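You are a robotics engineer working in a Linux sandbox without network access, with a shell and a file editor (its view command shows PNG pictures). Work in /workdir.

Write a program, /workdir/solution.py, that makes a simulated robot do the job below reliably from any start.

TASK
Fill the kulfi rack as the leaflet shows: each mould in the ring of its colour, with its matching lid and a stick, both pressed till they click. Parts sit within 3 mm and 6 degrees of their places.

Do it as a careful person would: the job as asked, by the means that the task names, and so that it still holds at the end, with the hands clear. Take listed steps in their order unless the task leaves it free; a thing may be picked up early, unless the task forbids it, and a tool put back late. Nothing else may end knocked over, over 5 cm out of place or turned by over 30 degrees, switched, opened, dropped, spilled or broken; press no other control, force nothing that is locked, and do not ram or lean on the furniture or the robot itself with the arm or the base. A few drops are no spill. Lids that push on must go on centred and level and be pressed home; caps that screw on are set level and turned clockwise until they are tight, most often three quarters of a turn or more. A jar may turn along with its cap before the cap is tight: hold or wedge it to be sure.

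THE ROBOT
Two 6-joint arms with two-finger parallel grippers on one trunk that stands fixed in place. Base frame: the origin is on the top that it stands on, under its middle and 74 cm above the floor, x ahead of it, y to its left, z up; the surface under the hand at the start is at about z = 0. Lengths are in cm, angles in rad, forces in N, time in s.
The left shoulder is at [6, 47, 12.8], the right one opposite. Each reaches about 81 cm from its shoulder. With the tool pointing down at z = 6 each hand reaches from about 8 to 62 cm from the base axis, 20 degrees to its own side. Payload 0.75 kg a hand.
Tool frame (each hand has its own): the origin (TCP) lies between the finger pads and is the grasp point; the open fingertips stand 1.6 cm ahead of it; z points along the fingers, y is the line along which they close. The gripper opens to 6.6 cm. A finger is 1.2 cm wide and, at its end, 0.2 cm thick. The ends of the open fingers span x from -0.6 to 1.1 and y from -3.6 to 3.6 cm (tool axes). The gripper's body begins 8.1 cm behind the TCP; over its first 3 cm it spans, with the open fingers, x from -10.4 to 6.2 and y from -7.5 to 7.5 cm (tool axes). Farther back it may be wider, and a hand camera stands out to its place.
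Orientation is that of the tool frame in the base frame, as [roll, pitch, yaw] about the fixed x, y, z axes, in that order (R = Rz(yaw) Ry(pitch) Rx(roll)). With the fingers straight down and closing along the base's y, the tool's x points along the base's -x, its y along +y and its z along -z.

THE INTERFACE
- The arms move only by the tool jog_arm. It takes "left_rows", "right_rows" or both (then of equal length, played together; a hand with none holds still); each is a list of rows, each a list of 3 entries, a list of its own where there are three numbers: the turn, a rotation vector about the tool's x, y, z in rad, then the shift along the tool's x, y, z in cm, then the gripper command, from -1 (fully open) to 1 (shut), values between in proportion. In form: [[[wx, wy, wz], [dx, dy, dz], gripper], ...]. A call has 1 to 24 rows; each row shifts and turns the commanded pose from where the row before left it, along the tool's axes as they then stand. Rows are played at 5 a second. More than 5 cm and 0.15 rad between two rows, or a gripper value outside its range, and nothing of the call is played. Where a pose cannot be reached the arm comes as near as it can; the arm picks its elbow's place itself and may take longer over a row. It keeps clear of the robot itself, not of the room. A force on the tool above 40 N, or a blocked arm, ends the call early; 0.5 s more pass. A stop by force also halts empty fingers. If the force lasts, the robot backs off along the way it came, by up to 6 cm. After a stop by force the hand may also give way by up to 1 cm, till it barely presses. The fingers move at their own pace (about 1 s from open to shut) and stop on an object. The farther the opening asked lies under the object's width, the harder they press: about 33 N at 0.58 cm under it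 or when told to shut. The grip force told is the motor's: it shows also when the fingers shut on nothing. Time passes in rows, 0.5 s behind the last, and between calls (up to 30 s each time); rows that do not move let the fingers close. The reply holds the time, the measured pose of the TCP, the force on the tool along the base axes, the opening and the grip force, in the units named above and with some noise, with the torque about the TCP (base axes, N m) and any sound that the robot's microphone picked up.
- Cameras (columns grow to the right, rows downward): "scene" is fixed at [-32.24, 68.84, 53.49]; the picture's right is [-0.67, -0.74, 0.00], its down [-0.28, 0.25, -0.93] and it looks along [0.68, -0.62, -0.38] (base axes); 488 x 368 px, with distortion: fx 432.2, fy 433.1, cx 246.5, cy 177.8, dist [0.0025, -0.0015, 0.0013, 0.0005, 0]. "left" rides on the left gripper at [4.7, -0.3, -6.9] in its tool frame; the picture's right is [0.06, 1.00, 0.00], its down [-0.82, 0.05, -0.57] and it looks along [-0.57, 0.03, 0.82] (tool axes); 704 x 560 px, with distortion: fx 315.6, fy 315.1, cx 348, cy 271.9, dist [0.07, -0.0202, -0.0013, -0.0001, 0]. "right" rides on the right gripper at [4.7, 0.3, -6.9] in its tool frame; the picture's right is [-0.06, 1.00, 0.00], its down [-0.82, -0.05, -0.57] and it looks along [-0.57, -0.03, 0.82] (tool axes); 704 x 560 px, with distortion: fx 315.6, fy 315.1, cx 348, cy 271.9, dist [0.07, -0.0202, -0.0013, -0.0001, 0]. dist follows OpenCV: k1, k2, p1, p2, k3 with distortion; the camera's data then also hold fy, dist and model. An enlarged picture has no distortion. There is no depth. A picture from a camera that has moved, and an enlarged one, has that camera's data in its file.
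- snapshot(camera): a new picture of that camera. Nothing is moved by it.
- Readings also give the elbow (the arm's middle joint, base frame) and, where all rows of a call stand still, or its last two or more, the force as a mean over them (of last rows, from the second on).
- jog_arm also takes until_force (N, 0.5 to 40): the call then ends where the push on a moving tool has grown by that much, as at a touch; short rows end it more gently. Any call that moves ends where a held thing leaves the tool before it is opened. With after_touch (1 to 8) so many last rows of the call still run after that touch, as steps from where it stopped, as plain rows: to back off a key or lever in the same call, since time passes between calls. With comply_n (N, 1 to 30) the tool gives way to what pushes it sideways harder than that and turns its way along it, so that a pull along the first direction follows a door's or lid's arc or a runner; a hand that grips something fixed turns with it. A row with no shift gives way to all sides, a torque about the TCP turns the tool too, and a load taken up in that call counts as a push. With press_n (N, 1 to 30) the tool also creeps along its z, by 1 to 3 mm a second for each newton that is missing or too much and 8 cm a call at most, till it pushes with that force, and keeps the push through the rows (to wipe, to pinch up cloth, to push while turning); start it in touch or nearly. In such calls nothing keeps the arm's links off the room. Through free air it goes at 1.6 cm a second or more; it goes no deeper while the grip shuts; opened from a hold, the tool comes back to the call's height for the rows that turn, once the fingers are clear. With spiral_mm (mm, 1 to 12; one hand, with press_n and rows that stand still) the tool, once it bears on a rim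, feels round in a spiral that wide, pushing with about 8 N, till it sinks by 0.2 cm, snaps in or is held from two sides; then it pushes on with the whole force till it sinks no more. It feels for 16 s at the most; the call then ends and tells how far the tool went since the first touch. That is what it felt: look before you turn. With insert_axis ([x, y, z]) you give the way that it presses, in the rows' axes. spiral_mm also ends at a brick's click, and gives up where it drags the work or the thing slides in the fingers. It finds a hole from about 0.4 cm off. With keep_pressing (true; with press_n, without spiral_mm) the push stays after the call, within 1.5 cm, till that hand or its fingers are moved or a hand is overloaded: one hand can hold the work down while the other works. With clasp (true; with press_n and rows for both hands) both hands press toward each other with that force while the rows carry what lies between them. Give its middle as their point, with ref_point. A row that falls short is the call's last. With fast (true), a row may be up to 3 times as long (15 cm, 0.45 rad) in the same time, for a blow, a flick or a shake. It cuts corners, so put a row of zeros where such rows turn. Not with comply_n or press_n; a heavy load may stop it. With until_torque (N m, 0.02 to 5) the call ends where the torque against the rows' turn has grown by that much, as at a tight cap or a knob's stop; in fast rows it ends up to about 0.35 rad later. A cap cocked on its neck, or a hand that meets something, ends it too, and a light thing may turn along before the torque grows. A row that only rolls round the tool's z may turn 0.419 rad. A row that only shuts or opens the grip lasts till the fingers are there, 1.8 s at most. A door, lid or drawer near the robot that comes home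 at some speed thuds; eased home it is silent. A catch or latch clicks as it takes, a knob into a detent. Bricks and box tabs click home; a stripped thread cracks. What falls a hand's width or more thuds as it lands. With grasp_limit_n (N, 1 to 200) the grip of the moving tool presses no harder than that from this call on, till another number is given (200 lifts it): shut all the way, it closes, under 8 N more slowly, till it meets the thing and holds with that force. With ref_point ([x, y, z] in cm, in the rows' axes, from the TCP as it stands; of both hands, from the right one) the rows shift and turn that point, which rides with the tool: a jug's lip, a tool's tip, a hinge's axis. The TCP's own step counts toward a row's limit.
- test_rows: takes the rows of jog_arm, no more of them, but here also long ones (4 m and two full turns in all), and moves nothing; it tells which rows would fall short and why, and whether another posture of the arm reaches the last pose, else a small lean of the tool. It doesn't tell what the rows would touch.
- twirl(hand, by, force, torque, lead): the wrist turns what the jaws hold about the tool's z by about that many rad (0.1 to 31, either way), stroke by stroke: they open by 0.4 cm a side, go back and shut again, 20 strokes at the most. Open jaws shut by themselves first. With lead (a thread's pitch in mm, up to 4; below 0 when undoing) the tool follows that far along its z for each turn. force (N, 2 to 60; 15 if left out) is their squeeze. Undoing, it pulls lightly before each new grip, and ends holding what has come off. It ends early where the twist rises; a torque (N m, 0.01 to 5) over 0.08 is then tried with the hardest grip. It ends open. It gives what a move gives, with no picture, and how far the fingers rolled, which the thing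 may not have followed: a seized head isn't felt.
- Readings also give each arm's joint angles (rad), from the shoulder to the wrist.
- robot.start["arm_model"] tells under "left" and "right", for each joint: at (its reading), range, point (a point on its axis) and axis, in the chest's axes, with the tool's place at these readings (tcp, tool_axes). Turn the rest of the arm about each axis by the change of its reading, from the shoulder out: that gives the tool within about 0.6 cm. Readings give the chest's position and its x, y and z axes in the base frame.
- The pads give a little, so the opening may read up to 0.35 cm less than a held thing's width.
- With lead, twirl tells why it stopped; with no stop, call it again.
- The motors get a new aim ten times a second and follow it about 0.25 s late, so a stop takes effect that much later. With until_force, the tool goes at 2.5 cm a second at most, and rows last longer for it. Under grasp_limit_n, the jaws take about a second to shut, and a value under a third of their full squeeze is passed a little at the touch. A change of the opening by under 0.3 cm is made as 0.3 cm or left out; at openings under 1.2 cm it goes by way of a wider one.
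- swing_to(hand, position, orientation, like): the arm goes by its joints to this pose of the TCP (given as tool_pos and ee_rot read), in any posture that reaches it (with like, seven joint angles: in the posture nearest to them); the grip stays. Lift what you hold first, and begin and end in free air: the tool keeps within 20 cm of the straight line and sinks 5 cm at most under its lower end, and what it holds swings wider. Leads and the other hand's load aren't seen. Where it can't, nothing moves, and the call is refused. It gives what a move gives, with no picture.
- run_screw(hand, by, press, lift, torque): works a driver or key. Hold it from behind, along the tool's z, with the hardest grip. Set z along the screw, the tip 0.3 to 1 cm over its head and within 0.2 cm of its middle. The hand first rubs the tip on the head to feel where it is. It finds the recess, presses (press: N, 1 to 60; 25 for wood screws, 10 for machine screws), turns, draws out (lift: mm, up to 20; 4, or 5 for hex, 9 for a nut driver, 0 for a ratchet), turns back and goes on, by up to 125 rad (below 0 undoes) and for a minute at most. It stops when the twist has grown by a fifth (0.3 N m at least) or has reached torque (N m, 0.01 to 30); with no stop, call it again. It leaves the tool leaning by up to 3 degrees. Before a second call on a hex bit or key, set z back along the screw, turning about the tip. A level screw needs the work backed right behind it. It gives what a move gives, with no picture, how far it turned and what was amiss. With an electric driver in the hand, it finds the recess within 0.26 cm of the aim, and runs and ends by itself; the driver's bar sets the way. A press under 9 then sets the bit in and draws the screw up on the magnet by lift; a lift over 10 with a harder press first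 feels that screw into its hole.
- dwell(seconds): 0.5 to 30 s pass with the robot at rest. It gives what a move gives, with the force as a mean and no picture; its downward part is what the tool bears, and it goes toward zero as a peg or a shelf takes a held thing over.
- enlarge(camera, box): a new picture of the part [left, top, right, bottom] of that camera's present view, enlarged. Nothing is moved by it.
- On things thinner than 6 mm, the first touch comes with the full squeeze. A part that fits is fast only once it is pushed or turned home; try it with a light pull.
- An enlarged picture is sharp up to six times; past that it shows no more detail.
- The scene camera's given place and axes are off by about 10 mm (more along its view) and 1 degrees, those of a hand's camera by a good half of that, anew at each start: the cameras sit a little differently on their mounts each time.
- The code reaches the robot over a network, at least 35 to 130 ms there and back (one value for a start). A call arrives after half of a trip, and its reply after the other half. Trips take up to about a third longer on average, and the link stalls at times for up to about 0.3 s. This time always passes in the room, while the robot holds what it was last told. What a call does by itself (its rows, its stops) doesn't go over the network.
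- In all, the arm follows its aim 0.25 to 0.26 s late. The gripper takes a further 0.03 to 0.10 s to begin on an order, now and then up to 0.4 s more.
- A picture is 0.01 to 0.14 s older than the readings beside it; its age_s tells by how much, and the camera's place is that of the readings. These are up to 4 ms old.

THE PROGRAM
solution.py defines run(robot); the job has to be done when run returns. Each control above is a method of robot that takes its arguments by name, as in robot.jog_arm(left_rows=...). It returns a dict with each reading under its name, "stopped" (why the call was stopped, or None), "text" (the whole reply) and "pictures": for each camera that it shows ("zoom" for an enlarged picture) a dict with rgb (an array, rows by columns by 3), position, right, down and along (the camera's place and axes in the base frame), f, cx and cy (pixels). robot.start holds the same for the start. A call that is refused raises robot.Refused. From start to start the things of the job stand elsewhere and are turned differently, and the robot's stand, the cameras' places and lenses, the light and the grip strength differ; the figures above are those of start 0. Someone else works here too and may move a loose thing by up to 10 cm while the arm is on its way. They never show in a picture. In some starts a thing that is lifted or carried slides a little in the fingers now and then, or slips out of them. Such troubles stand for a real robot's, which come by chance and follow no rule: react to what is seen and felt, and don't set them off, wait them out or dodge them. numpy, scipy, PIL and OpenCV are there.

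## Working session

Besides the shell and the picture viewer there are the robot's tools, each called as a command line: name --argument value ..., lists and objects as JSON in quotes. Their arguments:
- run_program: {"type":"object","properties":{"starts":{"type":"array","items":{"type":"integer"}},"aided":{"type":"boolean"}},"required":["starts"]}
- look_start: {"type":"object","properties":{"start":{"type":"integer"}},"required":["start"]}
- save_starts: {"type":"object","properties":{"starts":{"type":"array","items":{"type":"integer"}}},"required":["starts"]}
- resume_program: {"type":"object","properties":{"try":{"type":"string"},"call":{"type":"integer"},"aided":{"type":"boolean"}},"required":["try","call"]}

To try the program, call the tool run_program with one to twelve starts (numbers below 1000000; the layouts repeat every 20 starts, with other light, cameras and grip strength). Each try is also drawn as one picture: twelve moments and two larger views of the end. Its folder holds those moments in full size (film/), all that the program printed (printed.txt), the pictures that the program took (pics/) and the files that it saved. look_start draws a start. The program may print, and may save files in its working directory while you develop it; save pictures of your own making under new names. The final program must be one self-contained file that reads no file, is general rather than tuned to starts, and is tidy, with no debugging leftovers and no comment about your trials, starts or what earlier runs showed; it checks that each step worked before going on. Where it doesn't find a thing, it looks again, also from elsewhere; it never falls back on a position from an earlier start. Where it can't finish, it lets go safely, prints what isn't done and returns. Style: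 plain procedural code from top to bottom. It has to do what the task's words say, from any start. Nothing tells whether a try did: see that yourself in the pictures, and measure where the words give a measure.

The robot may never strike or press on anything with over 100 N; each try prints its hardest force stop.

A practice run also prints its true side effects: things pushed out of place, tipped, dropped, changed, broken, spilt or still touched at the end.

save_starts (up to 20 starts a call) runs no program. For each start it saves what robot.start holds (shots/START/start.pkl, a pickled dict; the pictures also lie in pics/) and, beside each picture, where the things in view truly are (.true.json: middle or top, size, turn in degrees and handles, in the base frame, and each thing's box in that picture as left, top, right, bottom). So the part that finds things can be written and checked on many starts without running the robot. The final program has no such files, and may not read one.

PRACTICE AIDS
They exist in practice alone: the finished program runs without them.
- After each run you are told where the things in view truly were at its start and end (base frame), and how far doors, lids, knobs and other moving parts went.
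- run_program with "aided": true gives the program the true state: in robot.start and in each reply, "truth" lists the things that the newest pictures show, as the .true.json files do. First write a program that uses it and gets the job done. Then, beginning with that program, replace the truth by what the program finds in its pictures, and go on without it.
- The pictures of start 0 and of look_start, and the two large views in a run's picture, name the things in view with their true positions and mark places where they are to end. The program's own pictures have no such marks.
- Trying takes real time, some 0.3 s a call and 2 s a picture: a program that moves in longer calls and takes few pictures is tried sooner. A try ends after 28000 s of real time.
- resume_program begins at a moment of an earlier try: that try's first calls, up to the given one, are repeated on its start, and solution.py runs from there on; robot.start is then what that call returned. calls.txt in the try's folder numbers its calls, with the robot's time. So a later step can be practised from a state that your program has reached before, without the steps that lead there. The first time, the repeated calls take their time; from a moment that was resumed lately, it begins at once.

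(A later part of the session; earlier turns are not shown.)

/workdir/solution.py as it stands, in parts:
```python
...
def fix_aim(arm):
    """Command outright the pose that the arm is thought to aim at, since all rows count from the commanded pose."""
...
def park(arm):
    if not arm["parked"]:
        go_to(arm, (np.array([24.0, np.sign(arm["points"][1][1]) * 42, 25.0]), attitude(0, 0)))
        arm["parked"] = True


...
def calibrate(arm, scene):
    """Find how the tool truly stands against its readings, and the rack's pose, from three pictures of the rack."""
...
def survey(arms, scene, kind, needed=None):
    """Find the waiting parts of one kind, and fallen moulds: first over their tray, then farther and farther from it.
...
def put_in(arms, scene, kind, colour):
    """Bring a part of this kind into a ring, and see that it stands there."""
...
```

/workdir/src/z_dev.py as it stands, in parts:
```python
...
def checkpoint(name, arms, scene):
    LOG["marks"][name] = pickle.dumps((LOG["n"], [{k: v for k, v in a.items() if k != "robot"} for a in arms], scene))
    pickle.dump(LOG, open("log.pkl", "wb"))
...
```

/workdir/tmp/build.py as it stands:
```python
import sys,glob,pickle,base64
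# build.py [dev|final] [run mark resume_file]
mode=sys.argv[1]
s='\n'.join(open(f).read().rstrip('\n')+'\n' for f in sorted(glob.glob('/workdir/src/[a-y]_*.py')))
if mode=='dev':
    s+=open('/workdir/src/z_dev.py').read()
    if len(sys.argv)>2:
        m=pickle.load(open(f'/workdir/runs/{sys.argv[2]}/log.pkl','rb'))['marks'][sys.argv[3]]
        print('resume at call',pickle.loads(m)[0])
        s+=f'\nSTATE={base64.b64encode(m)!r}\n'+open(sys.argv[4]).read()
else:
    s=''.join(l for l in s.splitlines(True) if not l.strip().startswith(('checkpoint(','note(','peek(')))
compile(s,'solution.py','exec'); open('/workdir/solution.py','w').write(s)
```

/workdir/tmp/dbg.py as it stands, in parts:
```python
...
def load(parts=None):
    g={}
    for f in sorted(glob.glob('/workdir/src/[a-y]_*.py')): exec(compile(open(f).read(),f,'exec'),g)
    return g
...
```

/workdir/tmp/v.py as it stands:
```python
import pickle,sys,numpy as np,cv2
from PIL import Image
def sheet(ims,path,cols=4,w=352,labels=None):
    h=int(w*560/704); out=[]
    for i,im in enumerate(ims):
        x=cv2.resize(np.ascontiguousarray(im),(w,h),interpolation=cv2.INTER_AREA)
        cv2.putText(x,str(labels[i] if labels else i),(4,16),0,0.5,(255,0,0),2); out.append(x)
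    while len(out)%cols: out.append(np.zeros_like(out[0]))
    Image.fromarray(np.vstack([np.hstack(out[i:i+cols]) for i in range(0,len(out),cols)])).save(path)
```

View /workdir/runs/045_start515/film.png

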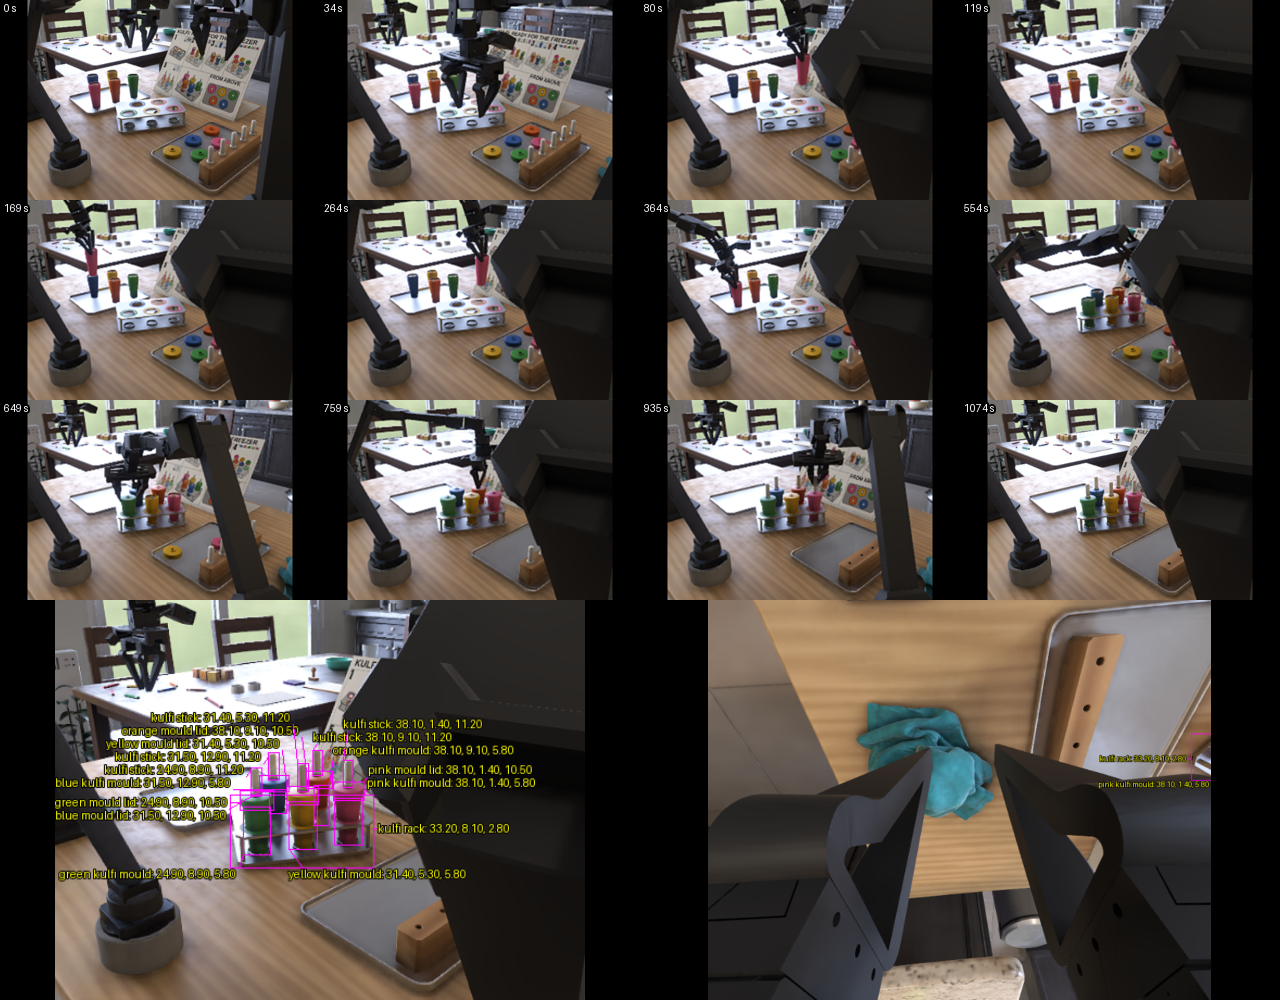

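View /workdir/runs/045_start510/film.png

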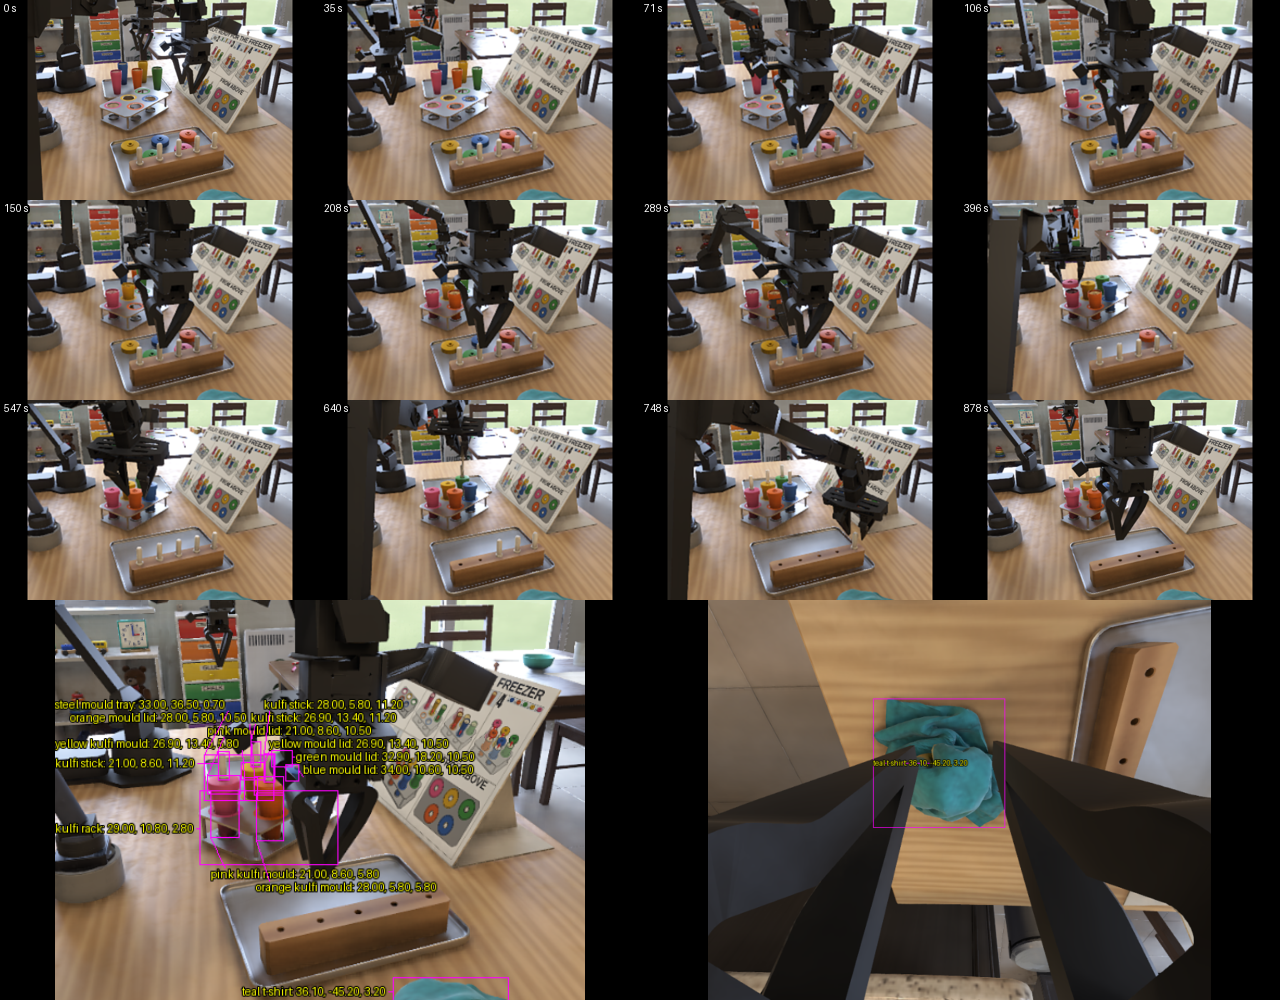

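View /workdir/runs/045_start519/film.png

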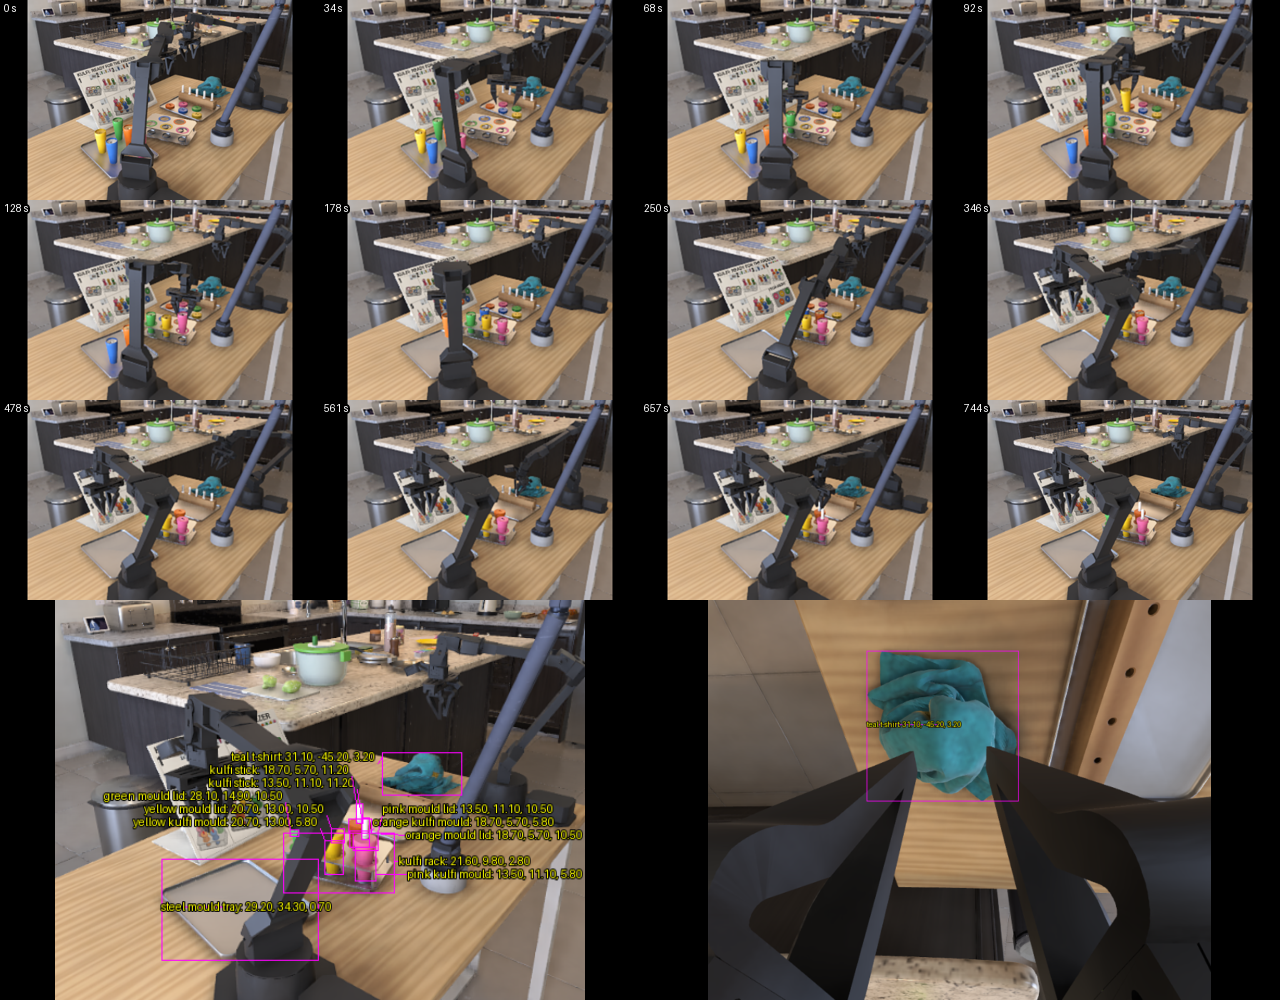

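```bash
cd /workdir && cat src/z_dev.py && cat tmp/s.py && cat tmp/dbg.py | head -60 && python3 tmp/build.py dev && cat >> solution.py <<'E'

def fill_rack(arms, scene):
    left, right = arms
    for arm in arms:
        fix_aim(arm)
    park(left)
    calibrate(right, scene)
    survey(arms, scene, "lid")
    survey(arms, scene, "stick")
    park(right)
    calibrate(left, scene)
    survey(arms, scene, "mould")
    checkpoint("surveyed", arms, scene)
    put_in(arms, scene, "mould", "pink")
E
```

```text
# ---- dev hooks
import pickle, traceback, time, base64, sys
np.set_printoptions(linewidth=200, suppress=True, precision=2)
LOG = {"calls": [], "views": {}, "fits": [], "marks": {}, "n": 0, "notes": []}
class Proxy:
    def __init__(s, robot): s.r = robot; s.start = robot.start; s.Refused = robot.Refused
    def __getattr__(s, name):
        def call(**k):
            reply = getattr(s.r, name)(**k); LOG["n"] += 1
            f = sys._getframe(1); where = []
            while f and len(where) < 7: where.append(f"{f.f_code.co_name}:{f.f_lineno}"); f = f.f_back
            LOG["calls"].append((LOG["n"], name, k, {a: b for a, b in reply.items() if a != "pictures"}, where))
            if reply.get("stopped"): print("STOP", LOG["n"], reply["stopped"], where[1:5])
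            return reply
        return call
_make_view, _fit, _run = make_view, fit, run
def make_view(arm, picture):
    view = _make_view(arm, picture); view["id"] = LOG["n"]
    LOG["views"][LOG["n"]] = dict(side=arm["side"], pic={k: v for k, v in picture.items() if k != "rgb"}, width=arm["width"], read=view["read"], mount_given=arm["mount_given"])
    return view
def fit(view, contours_of, pose, colour, spread, reaches=(12, 6, 3, 2.5), contrast_weight=2.0, pivot=0.0):
    out = _fit(view, contours_of, pose, colour, spread, reaches, contrast_weight, pivot)
    LOG["fits"].append(dict(id=view["id"], what=contours_of.__name__, start=pose, colour=dict(colour) if isinstance(colour, dict) else colour, spread=spread, reaches=reaches, pose=out[0], support=out[1],
                            tool=view["tool"], camera=view["camera"], hidden=cv2.imencode(".png", view["hidden"])[1].tobytes(), by=sys._getframe(1).f_code.co_name))
    return out
def checkpoint(name, arms, scene):
    LOG["marks"][name] = pickle.dumps((LOG["n"], [{k: v for k, v in a.items() if k != "robot"} for a in arms], scene))
    pickle.dump(LOG, open("log.pkl", "wb"))
def run(robot):
    robot = Proxy(robot); t0 = time.process_time()
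    try:
        if "STATE" in globals():
            LOG["n"], arms, scene = pickle.loads(base64.b64decode(STATE))
            arms[0]["robot"] = arms[1]["robot"] = robot
            resume(arms, scene)
        else:
            _run(robot)
    except Exception:
        print(traceback.format_exc()[-900:])
    print("cpu", round(time.process_time() - t0), "calls", LOG["n"])
    pickle.dump(LOG, open("log.pkl", "wb"))
def zoom(arm, point, half=110):
    v = look(arm); u = np.clip(project(v, point), [half, half * .8], [704 - half, 560 - half * .8])
    z = arm["robot"].enlarge(camera=arm["side"], box=[int(u[0] - half), int(u[1] - half * .8), int(u[0] + half), int(u[1] + half * .8)])
    return make_view(arm, z["pictures"]["zoom"])
def tell(tag, arm, r):
    print(tag, LOG["n"], tool_pose(arm)[0], "lag", arm["aim"][0] - arm["read"][0], "F", arm["force"].round(0), arm["width"], {k: v for k, v in r.items() if not k.startswith(("left", "right", "chest", "t", "pic")) and v})
def truth(arm, word):
    r = arm["robot"].snapshot(camera=arm["side"]); make_view(arm, r["pictures"][arm["side"]])
    t = r.get("truth"); t = t["things"] if isinstance(t, dict) else t
    print("  truth", [(x["name"].split()[-1], x["centre"], x["tilt"]) for x in t or [] if word in x["name"]])
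def note(*a):
    LOG["notes"].append((LOG["n"], *a))
    if a[0].startswith("RESULT") and not a[-1]: print(LOG["n"], *a)
def peek(arm, colour):
    look(arm)
import sys; sys.path.insert(0,'/workdir/tmp')
from dbg import *
S=load(); L=getlog(sys.argv[1]); a,b=int(sys.argv[2]),int(sys.argv[3]); ids=[i for i in L['views'] if a<=i<=b]
cols=int(sys.argv[4]) if len(sys.argv)>4 else 4
show(S,L,ids,cols=cols,w=1800//cols if cols>2 else 704,verbose=len(sys.argv)<=5)
import pickle,sys,glob,os,time,json
import numpy as np,cv2
from PIL import Image
np.set_printoptions(linewidth=200,suppress=True,precision=2)
def load(parts=None):
    g={}
    for f in sorted(glob.glob('/workdir/src/[a-y]_*.py')): exec(compile(open(f).read(),f,'exec'),g)
    return g
class Rb: pass
def rb(st): r=Rb(); r.start=st; return r
def img(view): return (view['light']**(1/2.2)*255).astype(np.uint8).copy()
def draw(S,im,view,contours,col=(255,0,0)):
    for P,n,c in contours:
        if not len(P): continue
        U=S['project'](view,P); d,ok=S['find_edges'](view,c,U,n,2.5,2.0)
        for u,k,dd in zip(U,ok,d): cv2.circle(im,(int(round(u[0])),int(round(u[1]))),1,(0,255,255) if k and abs(dd)<.8 else col,-1)
    return im
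from v import sheet
def getlog(run): 
    d=glob.glob(f'/workdir/runs/{run}*')[0]; L=pickle.load(open(d+'/log.pkl','rb')); L['dir']=d; fs=sorted([f for f in glob.glob(d+'/pics/*.png') if not os.path.basename(f).startswith('000')],key=lambda f:int(os.path.basename(f).split('_')[0])); L['files']=dict(zip(list(L['views'])[::-1],fs[::-1])); L['views']={k:v for k,v in L['views'].items() if v}; return L
def getview(S,L,f):
    i=f['id'] if isinstance(f,dict) else f; v=L['views'][i]
    pic=dict(v['pic']); pic['rgb']=np.array(Image.open(L['files'][i]).convert('RGB'))
    arm=dict(mount_given=v['mount_given'],mount=v['mount_given'],width=v['width'],offset=np.zeros(3),skew=np.eye(3))
    view=S['make_view'](arm,pic)
    if isinstance(f,dict): view.update(tool=f['tool'],camera=f['camera'],hidden=cv2.imdecode(np.frombuffer(f['hidden'],np.uint8),0))
    return view
def show(S,L,ids,path='/workdir/tmp/a.png',cols=4,w=450,verbose=True,minsup=0.25):
    ims=[]
    for i in ids:
        fs=[f for f in L['fits'] if f['id']==i]; im=img(getview(S,L,i))
        for f in fs:
            if verbose: print(i,f['by'],f['what'][:5],f['colour'],f['pose'][0],np.degrees(f['pose'][1][:2,2]),round(f['support'],2))
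            if f['support']<minsup: continue
            v=getview(S,L,f)
            for P,n,c in S[f['what']](v,f['pose'],f['colour']):
                if len(P): k=S['visible'](v,S['project'](v,P)); draw(S,im,v,[(P[k],n[k],c)])
        ims.append(im)
    sheet(ims,path,cols=cols,w=w,labels=list(ids))
```

run_program --starts '[515]' --aided true

```text
start 515: the program ran to its end; ended at 369 s after 327 calls; force stops 0; side effects: none; picture: runs/046_start515/film.png
truly, at the start (base frame, cm): kulfi rack middle [33.2, 8.1, 2.8], turned 150.0 degrees; pink kulfi mould middle [25.5, 30.9, 5.3], turned -96.0 degrees; yellow kulfi mould middle [39.5, 40.0, 5.3], turned -96.0 degrees; green kulfi mould middle [42.4, 29.2, 5.3], turned -96.0 degrees; orange kulfi mould middle [34.0, 30.0, 5.3], turned -96.0 degrees; blue kulfi mould middle [30.5, 40.9, 5.3], turned -96.0 degrees; pink mould lid middle [37.5, -18.1, 1.2], turned -90.0 degrees; kulfi stick middle [23.4, -25.0, 4.9], turned -90.0 degrees; yellow mould lid middle [24.2, -11.7, 1.2], turned -90.0 degrees; kulfi stick middle [28.2, -25.0, 4.9], turned -90.0 degrees; green mould lid middle [28.5, -18.1, 1.2], turned -90.0 degrees; kulfi stick middle [33.0, -25.0, 4.9], turned -90.0 degrees; orange mould lid middle [41.8, -11.7, 1.2], turned -90.0 degrees; kulfi stick middle [37.8, -25.0, 4.9], turned -90.0 degrees; blue mould lid middle [33.0, -11.7, 1.2], turned -90.0 degrees; kulfi stick middle [42.6, -25.0, 4.9], turned -90.0 degrees
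truly, at the end (base frame, cm): kulfi rack middle [33.2, 8.1, 2.8], turned 150.0 degrees; pink kulfi mould middle [38.1, 1.5, 5.8], turned -112.0 degrees; yellow kulfi mould middle [39.5, 40.0, 5.3], turned -96.0 degrees; green kulfi mould middle [42.5, 29.2, 5.3], turned -96.0 degrees; orange kulfi mould middle [34.0, 30.0, 5.3], turned -96.0 degrees; blue kulfi mould middle [30.5, 40.9, 5.3], turned -96.0 degrees; pink mould lid middle [37.5, -18.1, 1.2], turned -90.0 degrees; kulfi stick middle [23.4, -25.0, 4.9], turned -90.0 degrees; yellow mould lid middle [24.2, -11.7, 1.2], turned -90.0 degrees; kulfi stick middle [28.2, -25.0, 4.9], turned -90.0 degrees; green mould lid middle [28.5, -18.1, 1.2], turned -90.0 degrees; kulfi stick middle [33.0, -25.0, 4.9], turned -90.0 degrees; orange mould lid middle [41.8, -11.7, 1.2], turned -90.0 degrees; blue mould lid middle [33.0, -11.7, 1.2], turned -90.0 degrees; kulfi stick middle [42.6, -25.0, 4.9], turned -90.0 degrees; teal t-shirt middle [36.1, -45.2, 3.2], its own corners (two of the hem, then the upper outer ends) [[36.5, -53.1, 0.1], [35.7, -45.9, 0.1], [45.9, -40.3, 0.1], [28.4, -50.7, 0.1]], the middle of its top edge [38.3, -36.8, 0.5], 20% lying open
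61 RESULT set in mould pink seat False held True False
67 RESULT set in mould pink seat False held True False
73 RESULT set in mould pink seat False held True False
79 RESULT set in mould pink seat False held True False
85 RESULT set in mould pink seat False held True False
98 RESULT put in mould pink False
120 RESULT set in mould pink seat False held True False
126 RESULT set in mould pink seat False held True False
132 RESULT set in mould pink seat False held True False
138 RESULT set in mould pink seat False held True False
144 RESULT set in mould pink seat False held True False
157 RESULT put in mould pink False
174 RESULT set in mould pink seat False held True False
180 RESULT set in mould pink seat False held True False
186 RESULT set in mould pink seat False held True False
192 RESULT set in mould pink seat False held True False
198 RESULT set in mould pink seat False held True False
214 RESULT put in mould pink False
233 RESULT set in mould pink seat False held True False
239 RESULT set in mould pink seat False held True False
245 RESULT set in mould pink seat False held True False
251 RESULT set in mould pink seat False held True False
257 RESULT set in mould pink seat False held True False
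271 RESULT put in mould pink False
292 RESULT set in mould pink seat False held True False
298 RESULT set in mould pink seat False held True False
304 RESULT set in mould pink seat False held True False
Not done: yellow ring: no mould; green ring: no mould; orange ring: no mould; blue ring: no mould; pink ring: no lid; yellow ring: no lid; green ring: no lid; orange ring: no lid; blue ring: no lid; pink ring: no stick; yellow ring: no stick; green ring: no stick; orange ring: no stick; blue ring: no stick
cpu 64 calls 327
```

```bash
cd /workdir && cp tmp/final_v8.py solution.py && python3 tmp/n.py 046 44 80 | cut -c1-220 | head -50; python3 tmp/n.py 046 300 327 | cut -c1-220 | head -30; python3 tmp/s.py 046 58 66 3 q
```

```text
44 l 8 [21.07 33.74 26.8 ] [ 2. -4.  3.] 6.6   ['travel', 'go_to']
45 dwell
46 snap ['look_from', 'survey'] mould_[39.63 40.59 10.02][ 1. -1.]:0.86
47 l 7 [25.96 31.13 23.28] [ 2. -3.  3.] 6.6   ['travel', 'go_to']
48 l 4 [24.74 32.08 14.15] [ 3. -3.  2.] 6.6   ['step_to', 'close_in']
49 snap ['close_in', 'take'] mould_[25.73 31.14 10.01][ 0. -0.]:0.86 mould_[25.73 31.14 10.01][ 0. -0.]:0.86
50 l 4 [25.7  31.31 11.4 ] [0. 1. 4.] 6.6   ['step_to', 'settle']
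51 l 1 [25.73 31.25 11.14] [-3.  2. -3.] 6.6   ['step_to', 'settle']
52 l 1 [25.84 30.96 11.52] [-1.  1. -3.] 6.6   ['step_to', 'settle']
53 snap ['close_in', 'take'] mould_[25.73 31.07 10.06][ 0. -1.]:0.87 mould_[25.73 31.07 10.06][ 0. -1.]:0.87
54 l 3 [25.81 30.96 10.04] [1. 0. 3.] 6.6   ['step_to', 'settle']
55 snap ['close_in', 'take'] mould_[25.7  31.04 10.05][ 0. -1.]:0.84 mould_[25.7  31.04 10.05][ 0. -1.]:0.85
56 l 1 [25.81 30.96 10.02] [0. 0. 4.] 6.6   ['step_to', 'settle']
57 l 2 [25.84 30.92 10.02] [-2.  1.  3.] 4.39   ['set_fingers', 'take']
58 l 5 [25.86 30.97 15.46] [ 1. -1. -5.] 4.39   ['step_to', 'lift']
59 l 3 [25.78 30.92 22.43] [ 0.  0. -5.] 4.39   ['travel', 'lift']
60 l 10 [36.51  4.7  23.37] [-6.  7. -4.] 4.39   ['travel', 'set_in']
61 snap ['look_past_load', 'line_up'] mould_[36.44  4.8  23.41][ 1. -2.]:0.77 rack_c[33.52  8.21  5.27][-0.  0.]:0.33 rack_c[29.32 23.53  5.6 ][0. 0.]:0.00
62 l 1 [36.48  4.55 23.27] [-0.  2.  1.] 4.39   ['step_to', 'lift']
63 l 3 [29.73 13.62 24.5 ] [ 5. -6.  2.] 4.39   ['travel', 'go_to']
64 dwell
65 snap ['look_past_load', 'look_from'] mould_[29.54 13.91 24.39][ 1. -2.]:0.83 rack_c[33.56  8.34  5.53][-0. -0.]:0.72
66 l 4 [36.43  4.54 23.52] [-6.  6. -5.] 4.39   ['travel', 'set_in']
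67 snap ['look_past_load', 'line_up'] mould_[36.38  4.62 23.59][ 1. -2.]:0.79 rack_c[33.47  8.17  5.5 ][-0. -0.]:0.31 rack_c[29.36 23.54  5.6 ][0. 0.]:0.00
68 l 1 [36.56  4.51 23.38] [-0. -0.  2.] 4.39   ['step_to', 'lift']
69 l 3 [30.13 13.54 24.5 ] [ 4. -5.  2.] 4.39   ['travel', 'go_to']
70 dwell
71 snap ['look_past_load', 'look_from'] mould_[30.   13.76 24.47][ 1. -2.]:0.87 rack_c[33.57  8.32  5.52][ 0. -1.]:0.73
72 l 4 [36.56  4.4  23.45] [-6.  8. -5.] 4.39   ['travel', 'set_in']
73 snap ['look_past_load', 'line_up'] mould_[36.5   4.51 23.51][ 1. -2.]:0.79 rack_c[33.52  8.19  5.27][-0.  0.]:0.30 rack_c[29.37 23.52  5.6 ][0. 0.]:0.00
74 l 1 [36.62  4.34 23.12] [-3.  3. -1.] 4.39   ['step_to', 'lift']
75 l 3 [29.87 13.55 24.42] [ 4. -6.  2.] 4.39   ['travel', 'go_to']
76 dwell
77 snap ['look_past_load', 'look_from'] mould_[29.67 13.82 24.33][ 1. -2.]:0.83 rack_c[33.57  8.31  5.52][-0. -0.]:0.72
78 l 4 [36.58  4.58 23.43] [-6.  8. -5.] 4.39   ['travel', 'set_in']
79 snap ['look_past_load', 'line_up'] mould_[36.51  4.69 23.46][ 1. -2.]:0.79 rack_c[33.42  8.21  5.5 ][-0. -0.]:0.31 rack_c[29.37 23.51  5.6 ][0. 0.]:0.00
80 l 1 [36.64  4.46 23.12] [-2.  3. -1.] 4.39   ['step_to', 'lift']
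300 l 3 [30.04 13.73 24.27] [ 5. -6.  2.] 4.42   ['travel', 'go_to']
301 dwell
302 snap ['look_past_load', 'look_from'] mould_[29.83 14.04 24.01][ 2. -3.]:0.81 rack_c[33.56  8.31  5.51][-0. -0.]:0.72
303 l 4 [36.49  4.56 23.15] [-5.  7. -6.] 4.42   ['travel', 'set_in']
304 snap ['look_past_load', 'line_up'] mould_[36.42  4.69 23.07][ 2. -2.]:0.80 rack_c[33.47  8.2   5.46][-0. -0.]:0.26 rack_c[29.36 23.51  5.6 ][0. 0.]:0.00
305 l 1 [36.57  4.51 23.54] [-6.  8. -6.] 4.42   ['step_to', 'lift']
306 l 3 [29.8  13.61 24.29] [ 3. -6.  2.] 4.42   ['travel', 'go_to']
307 dwell
308 snap ['look_past_load', 'look_from'] mould_[29.6  13.91 24.02][ 2. -3.]:0.77 rack_c[33.57  8.33  5.52][-0. -0.]:0.72
309 l 4 [36.56  4.76 23.17] [-6.  7. -5.] 4.42   ['travel', 'set_in']
310 snap ['look_past_load', 'line_up'] mould_[36.51  4.92 23.06][ 2. -2.]:0.80 rack_c[33.5   8.22  5.43][ 0. -0.]:0.38 rack_c[29.37 23.73  5.6 ][0. 0.]:0.00
311 l 4 [38.68  1.15 22.96] [-6. 10. -6.] 4.42   ['step_to', 'settle'] station mould pink 0 [ 0.1  -0.31 -0.05]
312 snap ['look_past_load', 'line_up'] mould_[38.62  1.31 22.81][ 0. -0.]:0.82 rack_c[33.25  8.4   6.08][ 0. -0.]:0.26
313 l 5 [38.58  1.42 16.68] [  8. -11.   0.] 4.42   ['step_to', 'settle']
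314 l 1 [38.58  1.44 17.23] [ 4. -8. -3.] 4.42   ['step_to', 'settle'] station mould pink 1 [ 0.01 -0.02 -0.09]
315 snap ['look_past_load', 'line_up'] mould_[38.46  1.61 17.09][0. 0.]:0.80 rack_c[33.39  8.12  5.34][-0.  0.]:0.40
316 l 6 [38.27  1.54 13.68] [ 1. -2.  2.] 4.42   ['step_to', 'settle']
317 l 1 [38.39  1.37 13.71] [-6.  9. -3.] 4.42   ['step_to', 'settle'] station mould pink 2 [-0.02 -0.03  0.17]
318 snap ['look_past_load', 'line_up'] seated[38.31  1.52 13.57][-0. -0.]:0.83 rack_c[33.37  8.16  5.61][ 0. -0.]:0.43
319 l 3 [38.5   1.32 11.6 ] [-0. -0.  2.] 4.42   ['step_to', 'settle'] station mould pink 3 [ 0.07 -0.03  0.03]
320 l 1 [38.34  1.57 10.78] [ 2. -3.  2.] 4.42   ['step_to', 'lower'] lower mould pink 0.4 [ 0.05  0.01 -0.19]
321 l 1 [38.31  1.5  10.61] [ 2. -3.  6.] 4.42   ['step_to', 'lower'] lower mould pink 0.0 [ 0.02 -0.06  0.04]
322 l 1 [38.24  1.43 10.58] [ 2. -3. 11.] 4.42   ['step_to', 'lower'] lower mould pink -0.2 [-0.04 -0.13  0.21]
323 l 2 [38.17  1.53 10.3 ] [-0.  1.  1.] 5.51   ['set_fingers', 'let_go']
324 l 5 [37.18  2.82 14.41] [ 1. -2. -4.] 5.51   ['step_to', 'withdraw']
325 snap ['put_in', 'fill_rack'] seated[38.25  1.61 10.48][-0.  0.]:0.76 seated[38.25  1.61 10.48][-0.  0.]:0.80
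326 l 2 [37.14  2.99 19.25] [-2.  5. -4.] 5.51   ['travel', 'rise']
327 l 11 [24.1  42.   24.73] [ 4. -1.  2.] 5.51   ['travel', 'go_to']
```

```bash
cd /workdir && python3 tmp/s.py 046 61 65 2 q
```

```text
(no output)
```

View /workdir/tmp/a.png

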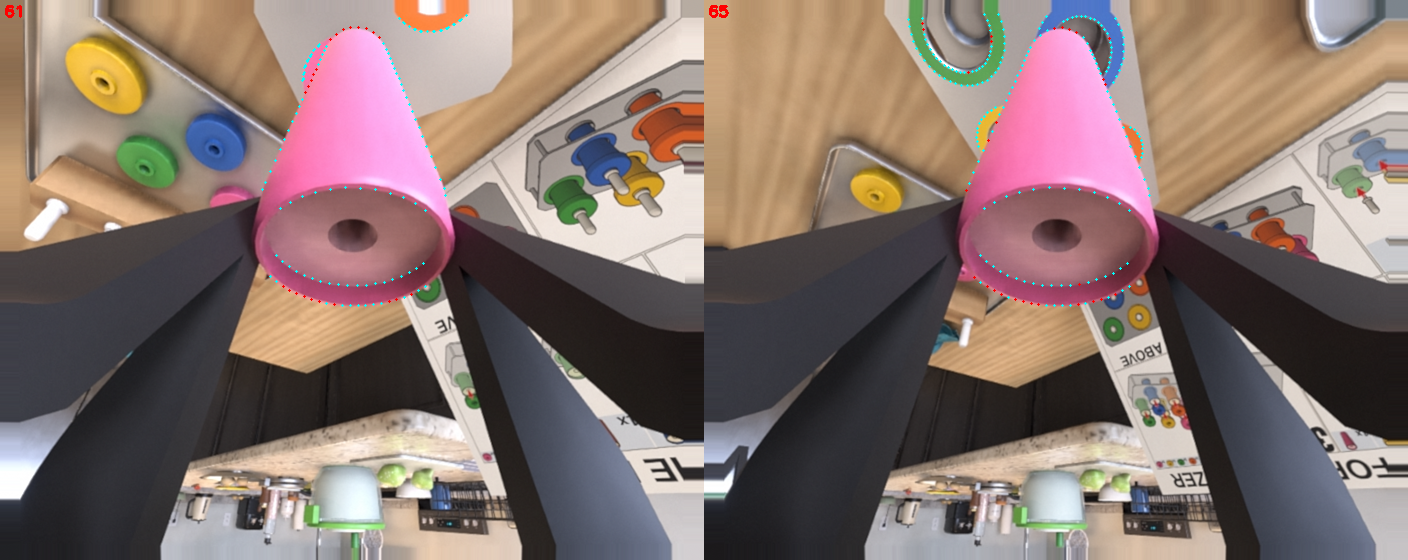

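```bash
cd /workdir && grep -n -A26 "^def line_up" src/f_steps.py; grep -n -A32 "^def set_in" src/f_steps.py; grep -n -A22 "^def spot_rack" src/c_spot.py; grep -n "spot_rack" src/*.py; ls runs/*/log.pkl | wc -l; ls -d runs/*/pics | wc -l
```

```text
93:def line_up(arm, scene, colour):
94-    """Bring the load just over its seat in a ring, by pictures that show both.
95-
96-    Returns the seat, or None if it was not seen or the load met something on the way.
97-    """
98-    kind, way = arm["load"]["kind"], along(bearing(arm, ring_place(scene, colour))[0])
99-    for index, (back, height) in enumerate(PARTS[kind]["stations"]):
100-        if not holding(arm):
101-            return None
102-        view = look_past_load(arm, index > 2)
103-        rack_seen = spot_rack(view, scene, index > 0)
104-        seat, seat_seen = spot_seat(view, scene, kind, colour)
105-        if not (rack_seen or seat_seen) and (index == 0 or rack_in_sight(view, scene)):
106-            return None
107-        pos, rot = over_seat(arm, seat, height)
108-        if settle(arm, pos - way * back, rot, 0.1 if index > 0 else 0.4):
109-            return None
110-        note("station", kind, colour, index, held_pose(tool_pose(arm), arm["load"]["hold"])[0] - seat[0] - UP * height + way * back)
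111-    return seat
112-
113-
114-def lower(arm, seat):
115-    """Lower the load onto its seat, till it meets something or is there; tells whether it came all the way down."""
116-    part = PARTS[arm["load"]["kind"]]
117-    for height in part["descent"]:
118-        touched = step_to(arm, *over_seat(arm, seat, height))
119-        reached = (held_pose(tool_pose(arm), arm["load"]["hold"])[0] - seat[0]) @ seat[1][:, 2]
140:def set_in(arm, scene, colour):
141-    """Set the load in a ring and let go; if that fails, it goes back where it was taken from.
142-
143-    Tells whether it may be in the ring, as it may even if it was lost on the way.
144-    """
145-    load = arm["load"]
146-    for aside in (0.0, 0.0, 0.25, -0.25, 0.0):
147-        target = ring_place(scene, colour)
148-        if not holding(arm) or lean_for(arm, load["kind"], target) > load["lean"] + 0.08:
149-            break
150-        travel(arm, viewing_pose(arm, load["kind"], target, load["lean"]))
151-        seat = line_up(arm, scene, colour)
152-        if seat and lower(arm, (seat[0] + aside * along(bearing(arm, target)[0]), seat[1])) and holding(arm):
153-            let_go(arm)
154-            return True
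155-        note("RESULT set in", load["kind"], colour, "seat", seat is not None, "held", holding(arm), False)
156-        load["support"] = 0.0
157-        lift(arm)
158-        if holding(arm) and not seat:
159-            find_rack(arm, scene)
160-    if holding(arm):
161-        put_down(arm, load["place"], load["rot"])
162-        return False
163-    let_go(arm)
164-    return True
165-
166-
167-def inspect(arm, scene, kind, colour):
168-    """Hover over a ring; returns the pose of the part of this kind that stands there, or None, and the tool's rotation."""
169-    for back in (2.5, 0.0, 4.0):
170-        over = ring_place(scene, colour, PARTS[kind]["seat"] + PARTS[kind]["top"] + 6.5)
171-        heading, lean = bearing(arm, over)[0], least_lean(arm, over)
172-        go_to(arm, (over - along(heading) * (back + 6 * lean), attitude(heading, lean)))
65:def spot_rack(view, scene, close):
66-    """Correct the rack's pose by this picture, only slightly if it is a close one; tells whether the rack was seen."""
67-    (pos, rot), levels = scene["rack"], scene["levels"]
68-    spread = [0.2, 0.2, 0.3, 0.01, 0.01, 0.01] if close else [0.7, 0.7, 0.7, 0.04, 0.04, 0.04]
69-    found = fit(view, rack_contours, (pos, rot), levels, spread, (12, 6, 3, 2.5), 1.0)
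70-    for height in (0, -0.7, 0.7):
71-        if found[1] < 0.5:
72-            shifts = grid_round(UP * height, 1.2 if close else 2.6, 0.2)
73-            shift = shifts[shift_scores(view, rack_contours(view, (pos, rot), levels), shifts).argmax()]
74-            found = better(found, fit(view, rack_contours, (pos + shift, rot), levels, spread, (20, 12, 6, 3, 2.5), 1.0))
75-    # A rack that has been turned still fits by one or two of its rings.
76-    anew = search_rack(view, levels, pos, 8) if found[1] < 0.6 and not close else None
77-    if anew:
78-        found = better(found, fit(view, rack_contours, anew, levels, spread, (6, 3, 2.5), 1.0))
79-    note("rack", found[1])
80-    seen = found[1] > (0.28 if close else 0.38)
81-    if seen:
82-        scene["rack"] = found[0]
83-    return seen
84-
85-
86-def spot_seat(view, scene, kind, colour):
87-    """The pose in which a part of this kind is at home in a ring, and how well what carries it there was seen (0 if not)."""
src/c_spot.py:65:def spot_rack(view, scene, close):
src/f_steps.py:103:        rack_seen = spot_rack(view, scene, index > 0)
src/f_steps.py:174:        if not spot_rack(view, scene, False):
src/f_steps.py:364:    spot_rack(view, scene, True)
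109
1
```

```bash
cd /workdir && cat > tmp/t62.py <<'E'
import sys; sys.path.insert(0,'/workdir/tmp')
from dbg import *
S=load(); rows=[]
for f in sorted(glob.glob('/workdir/runs/*/log.pkl')):
    run=f.split('/')[-2]
    if int(run[:3])<int(sys.argv[1]): continue
    try: L=pickle.load(open(f,'rb'))
    except Exception as e: print(run,e); continue
    notes={}
    for x in L.get('notes',[]): notes.setdefault(x[0],[]).append(x[1:])
    fits={}
    for x in L['fits']: fits.setdefault(x['id'],[]).append(x)
    idx=-1
    for n,name,k,r,w in L['calls']:
        ws=[x.split(':')[0] for x in w]
        if 'line_up' not in ws: idx=-1; continue
        if name!='snapshot': continue
        idx+=1
        fs=fits.get(n,[]); rk=[x for x in fs if x['what']=='rack_contours']
        if not rk: continue
        b=max(rk,key=lambda x:x['support']); p=L['views'][n]['pic']
        v=dict(camera=b['camera'],hidden=cv2.imdecode(np.frombuffer(b['hidden'],np.uint8),0),lens=np.array([[p['f'],0,p['cx']],[0,p.get('fy',p['f']),p['cy']],[0,0,1]]),hsv=np.zeros((560,704,3)))
        v['hsv']=np.zeros(v['hidden'].shape+(3,))
        P=np.vstack([c[0] for c in S['rack_contours'](v,b['pose'],b['colour'])]); vis=np.count_nonzero(S['visible'](v,S['project'](v,P)))
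        seat=max([x['support'] for x in fs if x['by']=='spot_seat'],default=0)
        rows.append((run,n,fs[0]['what'][:5],idx,b['support'],vis,seat))
pickle.dump(rows,open('/workdir/tmp/t62.pkl','wb'))
import collections
G=collections.defaultdict(list)
for r in rows:
    if not r[0].startswith('046'): G[(r[2],r[3])].append(r)
for k in sorted(G):
    a=np.array([r[4] for r in G[k]]); print(k,len(a),np.percentile(a,[0,1,5,25,50]),[(r[0][:3]+r[0][-3:],r[1],round(float(r[4]),2),int(r[5]),round(float(r[6]),2)) for r in sorted(G[k],key=lambda r:max(r[4],r[6]))[:6]])
E
python3 tmp/t62.py 28 | cut -c1-330 | head -30
```

```text
('lid_c', 0) 15 [0.48 0.48 0.48 0.51 0.54] [('030316', 300, 0.48, 296, 0.0), ('028305', 276, 0.48, 372, 0.34), ('030316', 267, 0.48, 192, 0.0), ('028305', 308, 0.51, 371, 0.15), ('028305', 380, 0.51, 279, 0.22), ('030311', 376, 0.51, 240, 0.15)]
('lid_c', 1) 15 [0.41 0.42 0.43 0.47 0.51] [('028305', 382, 0.41, 283, 0.0), ('030316', 302, 0.43, 254, 0.0), ('030311', 378, 0.44, 176, 0.0), ('028305', 310, 0.46, 369, 0.15), ('030316', 269, 0.47, 151, 0.19), ('030311', 341, 0.48, 321, 0.0)]
('lid_c', 2) 15 [0.35 0.36 0.4  0.46 0.48] [('030311', 347, 0.46, 352, 0.34), ('030311', 381, 0.5, 228, 0.31), ('030311', 308, 0.48, 192, 0.51), ('030316', 346, 0.51, 274, 0.32), ('030316', 307, 0.48, 163, 0.52), ('028305', 247, 0.51, 244, 0.53)]
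('mould', 0) 108 [0.58 0.59 0.61 0.72 0.76] [('033401', 189, 0.58, 79, 0.0), ('041408', 88, 0.59, 58, 0.0), ('041412', 59, 0.6, 59, 0.0), ('028305', 132, 0.6, 104, 0.0), ('041412', 261, 0.6, 178, 0.0), ('041412', 297, 0.6, 213, 0.0)]
('mould', 1) 108 [0.02 0.36 0.6  0.7  0.75] [('041408', 90, 0.02, 1, 0.0), ('041412', 61, 0.35, 22, 0.0), ('033401', 191, 0.54, 83, 0.0), ('033401', 46, 0.57, 53, 0.0), ('043415', 33, 0.57, 53, 0.0), ('028305', 134, 0.59, 111, 0.0)]
('mould', 2) 108 [0.37 0.49 0.6  0.69 0.73] [('041408', 96, 0.37, 23, 0.0), ('041412', 64, 0.49, 38, 0.0), ('033401', 276, 0.57, 275, 0.0), ('043416', 293, 0.59, 232, 0.0), ('043418', 283, 0.59, 182, 0.0), ('041412', 303, 0.6, 212, 0.0)]
('seate', 3) 108 [0.45 0.46 0.51 0.62 0.68] [('041412', 306, 0.45, 242, 0.0), ('041412', 67, 0.46, 70, 0.0), ('032317', 99, 0.47, 241, 0.0), ('033401', 279, 0.48, 235, 0.0), ('043420', 137, 0.51, 277, 0.0), ('038403', 83, 0.51, 206, 0.0)]
('whole', 0) 16 [0.5  0.5  0.5  0.52 0.56] [('030311', 543, 0.56, 541, 0.59), ('028305', 622, 0.56, 586, 0.62), ('030316', 486, 0.65, 268, 0.67), ('030311', 476, 0.52, 366, 0.72), ('030316', 592, 0.51, 512, 0.73), ('030311', 509, 0.5, 393, 0.73)]
('whole', 1) 16 [0.43 0.44 0.47 0.5  0.52] [('028305', 624, 0.5, 540, 0.58), ('030316', 488, 0.55, 130, 0.63), ('030311', 478, 0.52, 185, 0.66), ('028305', 553, 0.52, 242, 0.71), ('030316', 521, 0.49, 235, 0.71), ('028305', 589, 0.52, 472, 0.72)]
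('whole', 2) 16 [0.3  0.31 0.37 0.44 0.49] [('030316', 492, 0.3, 24, 0.34), ('030316', 525, 0.43, 135, 0.43), ('030311', 516, 0.45, 168, 0.61), ('030311', 481, 0.57, 76, 0.7), ('030316', 559, 0.51, 308, 0.71), ('028305', 558, 0.51, 190, 0.72)]
```

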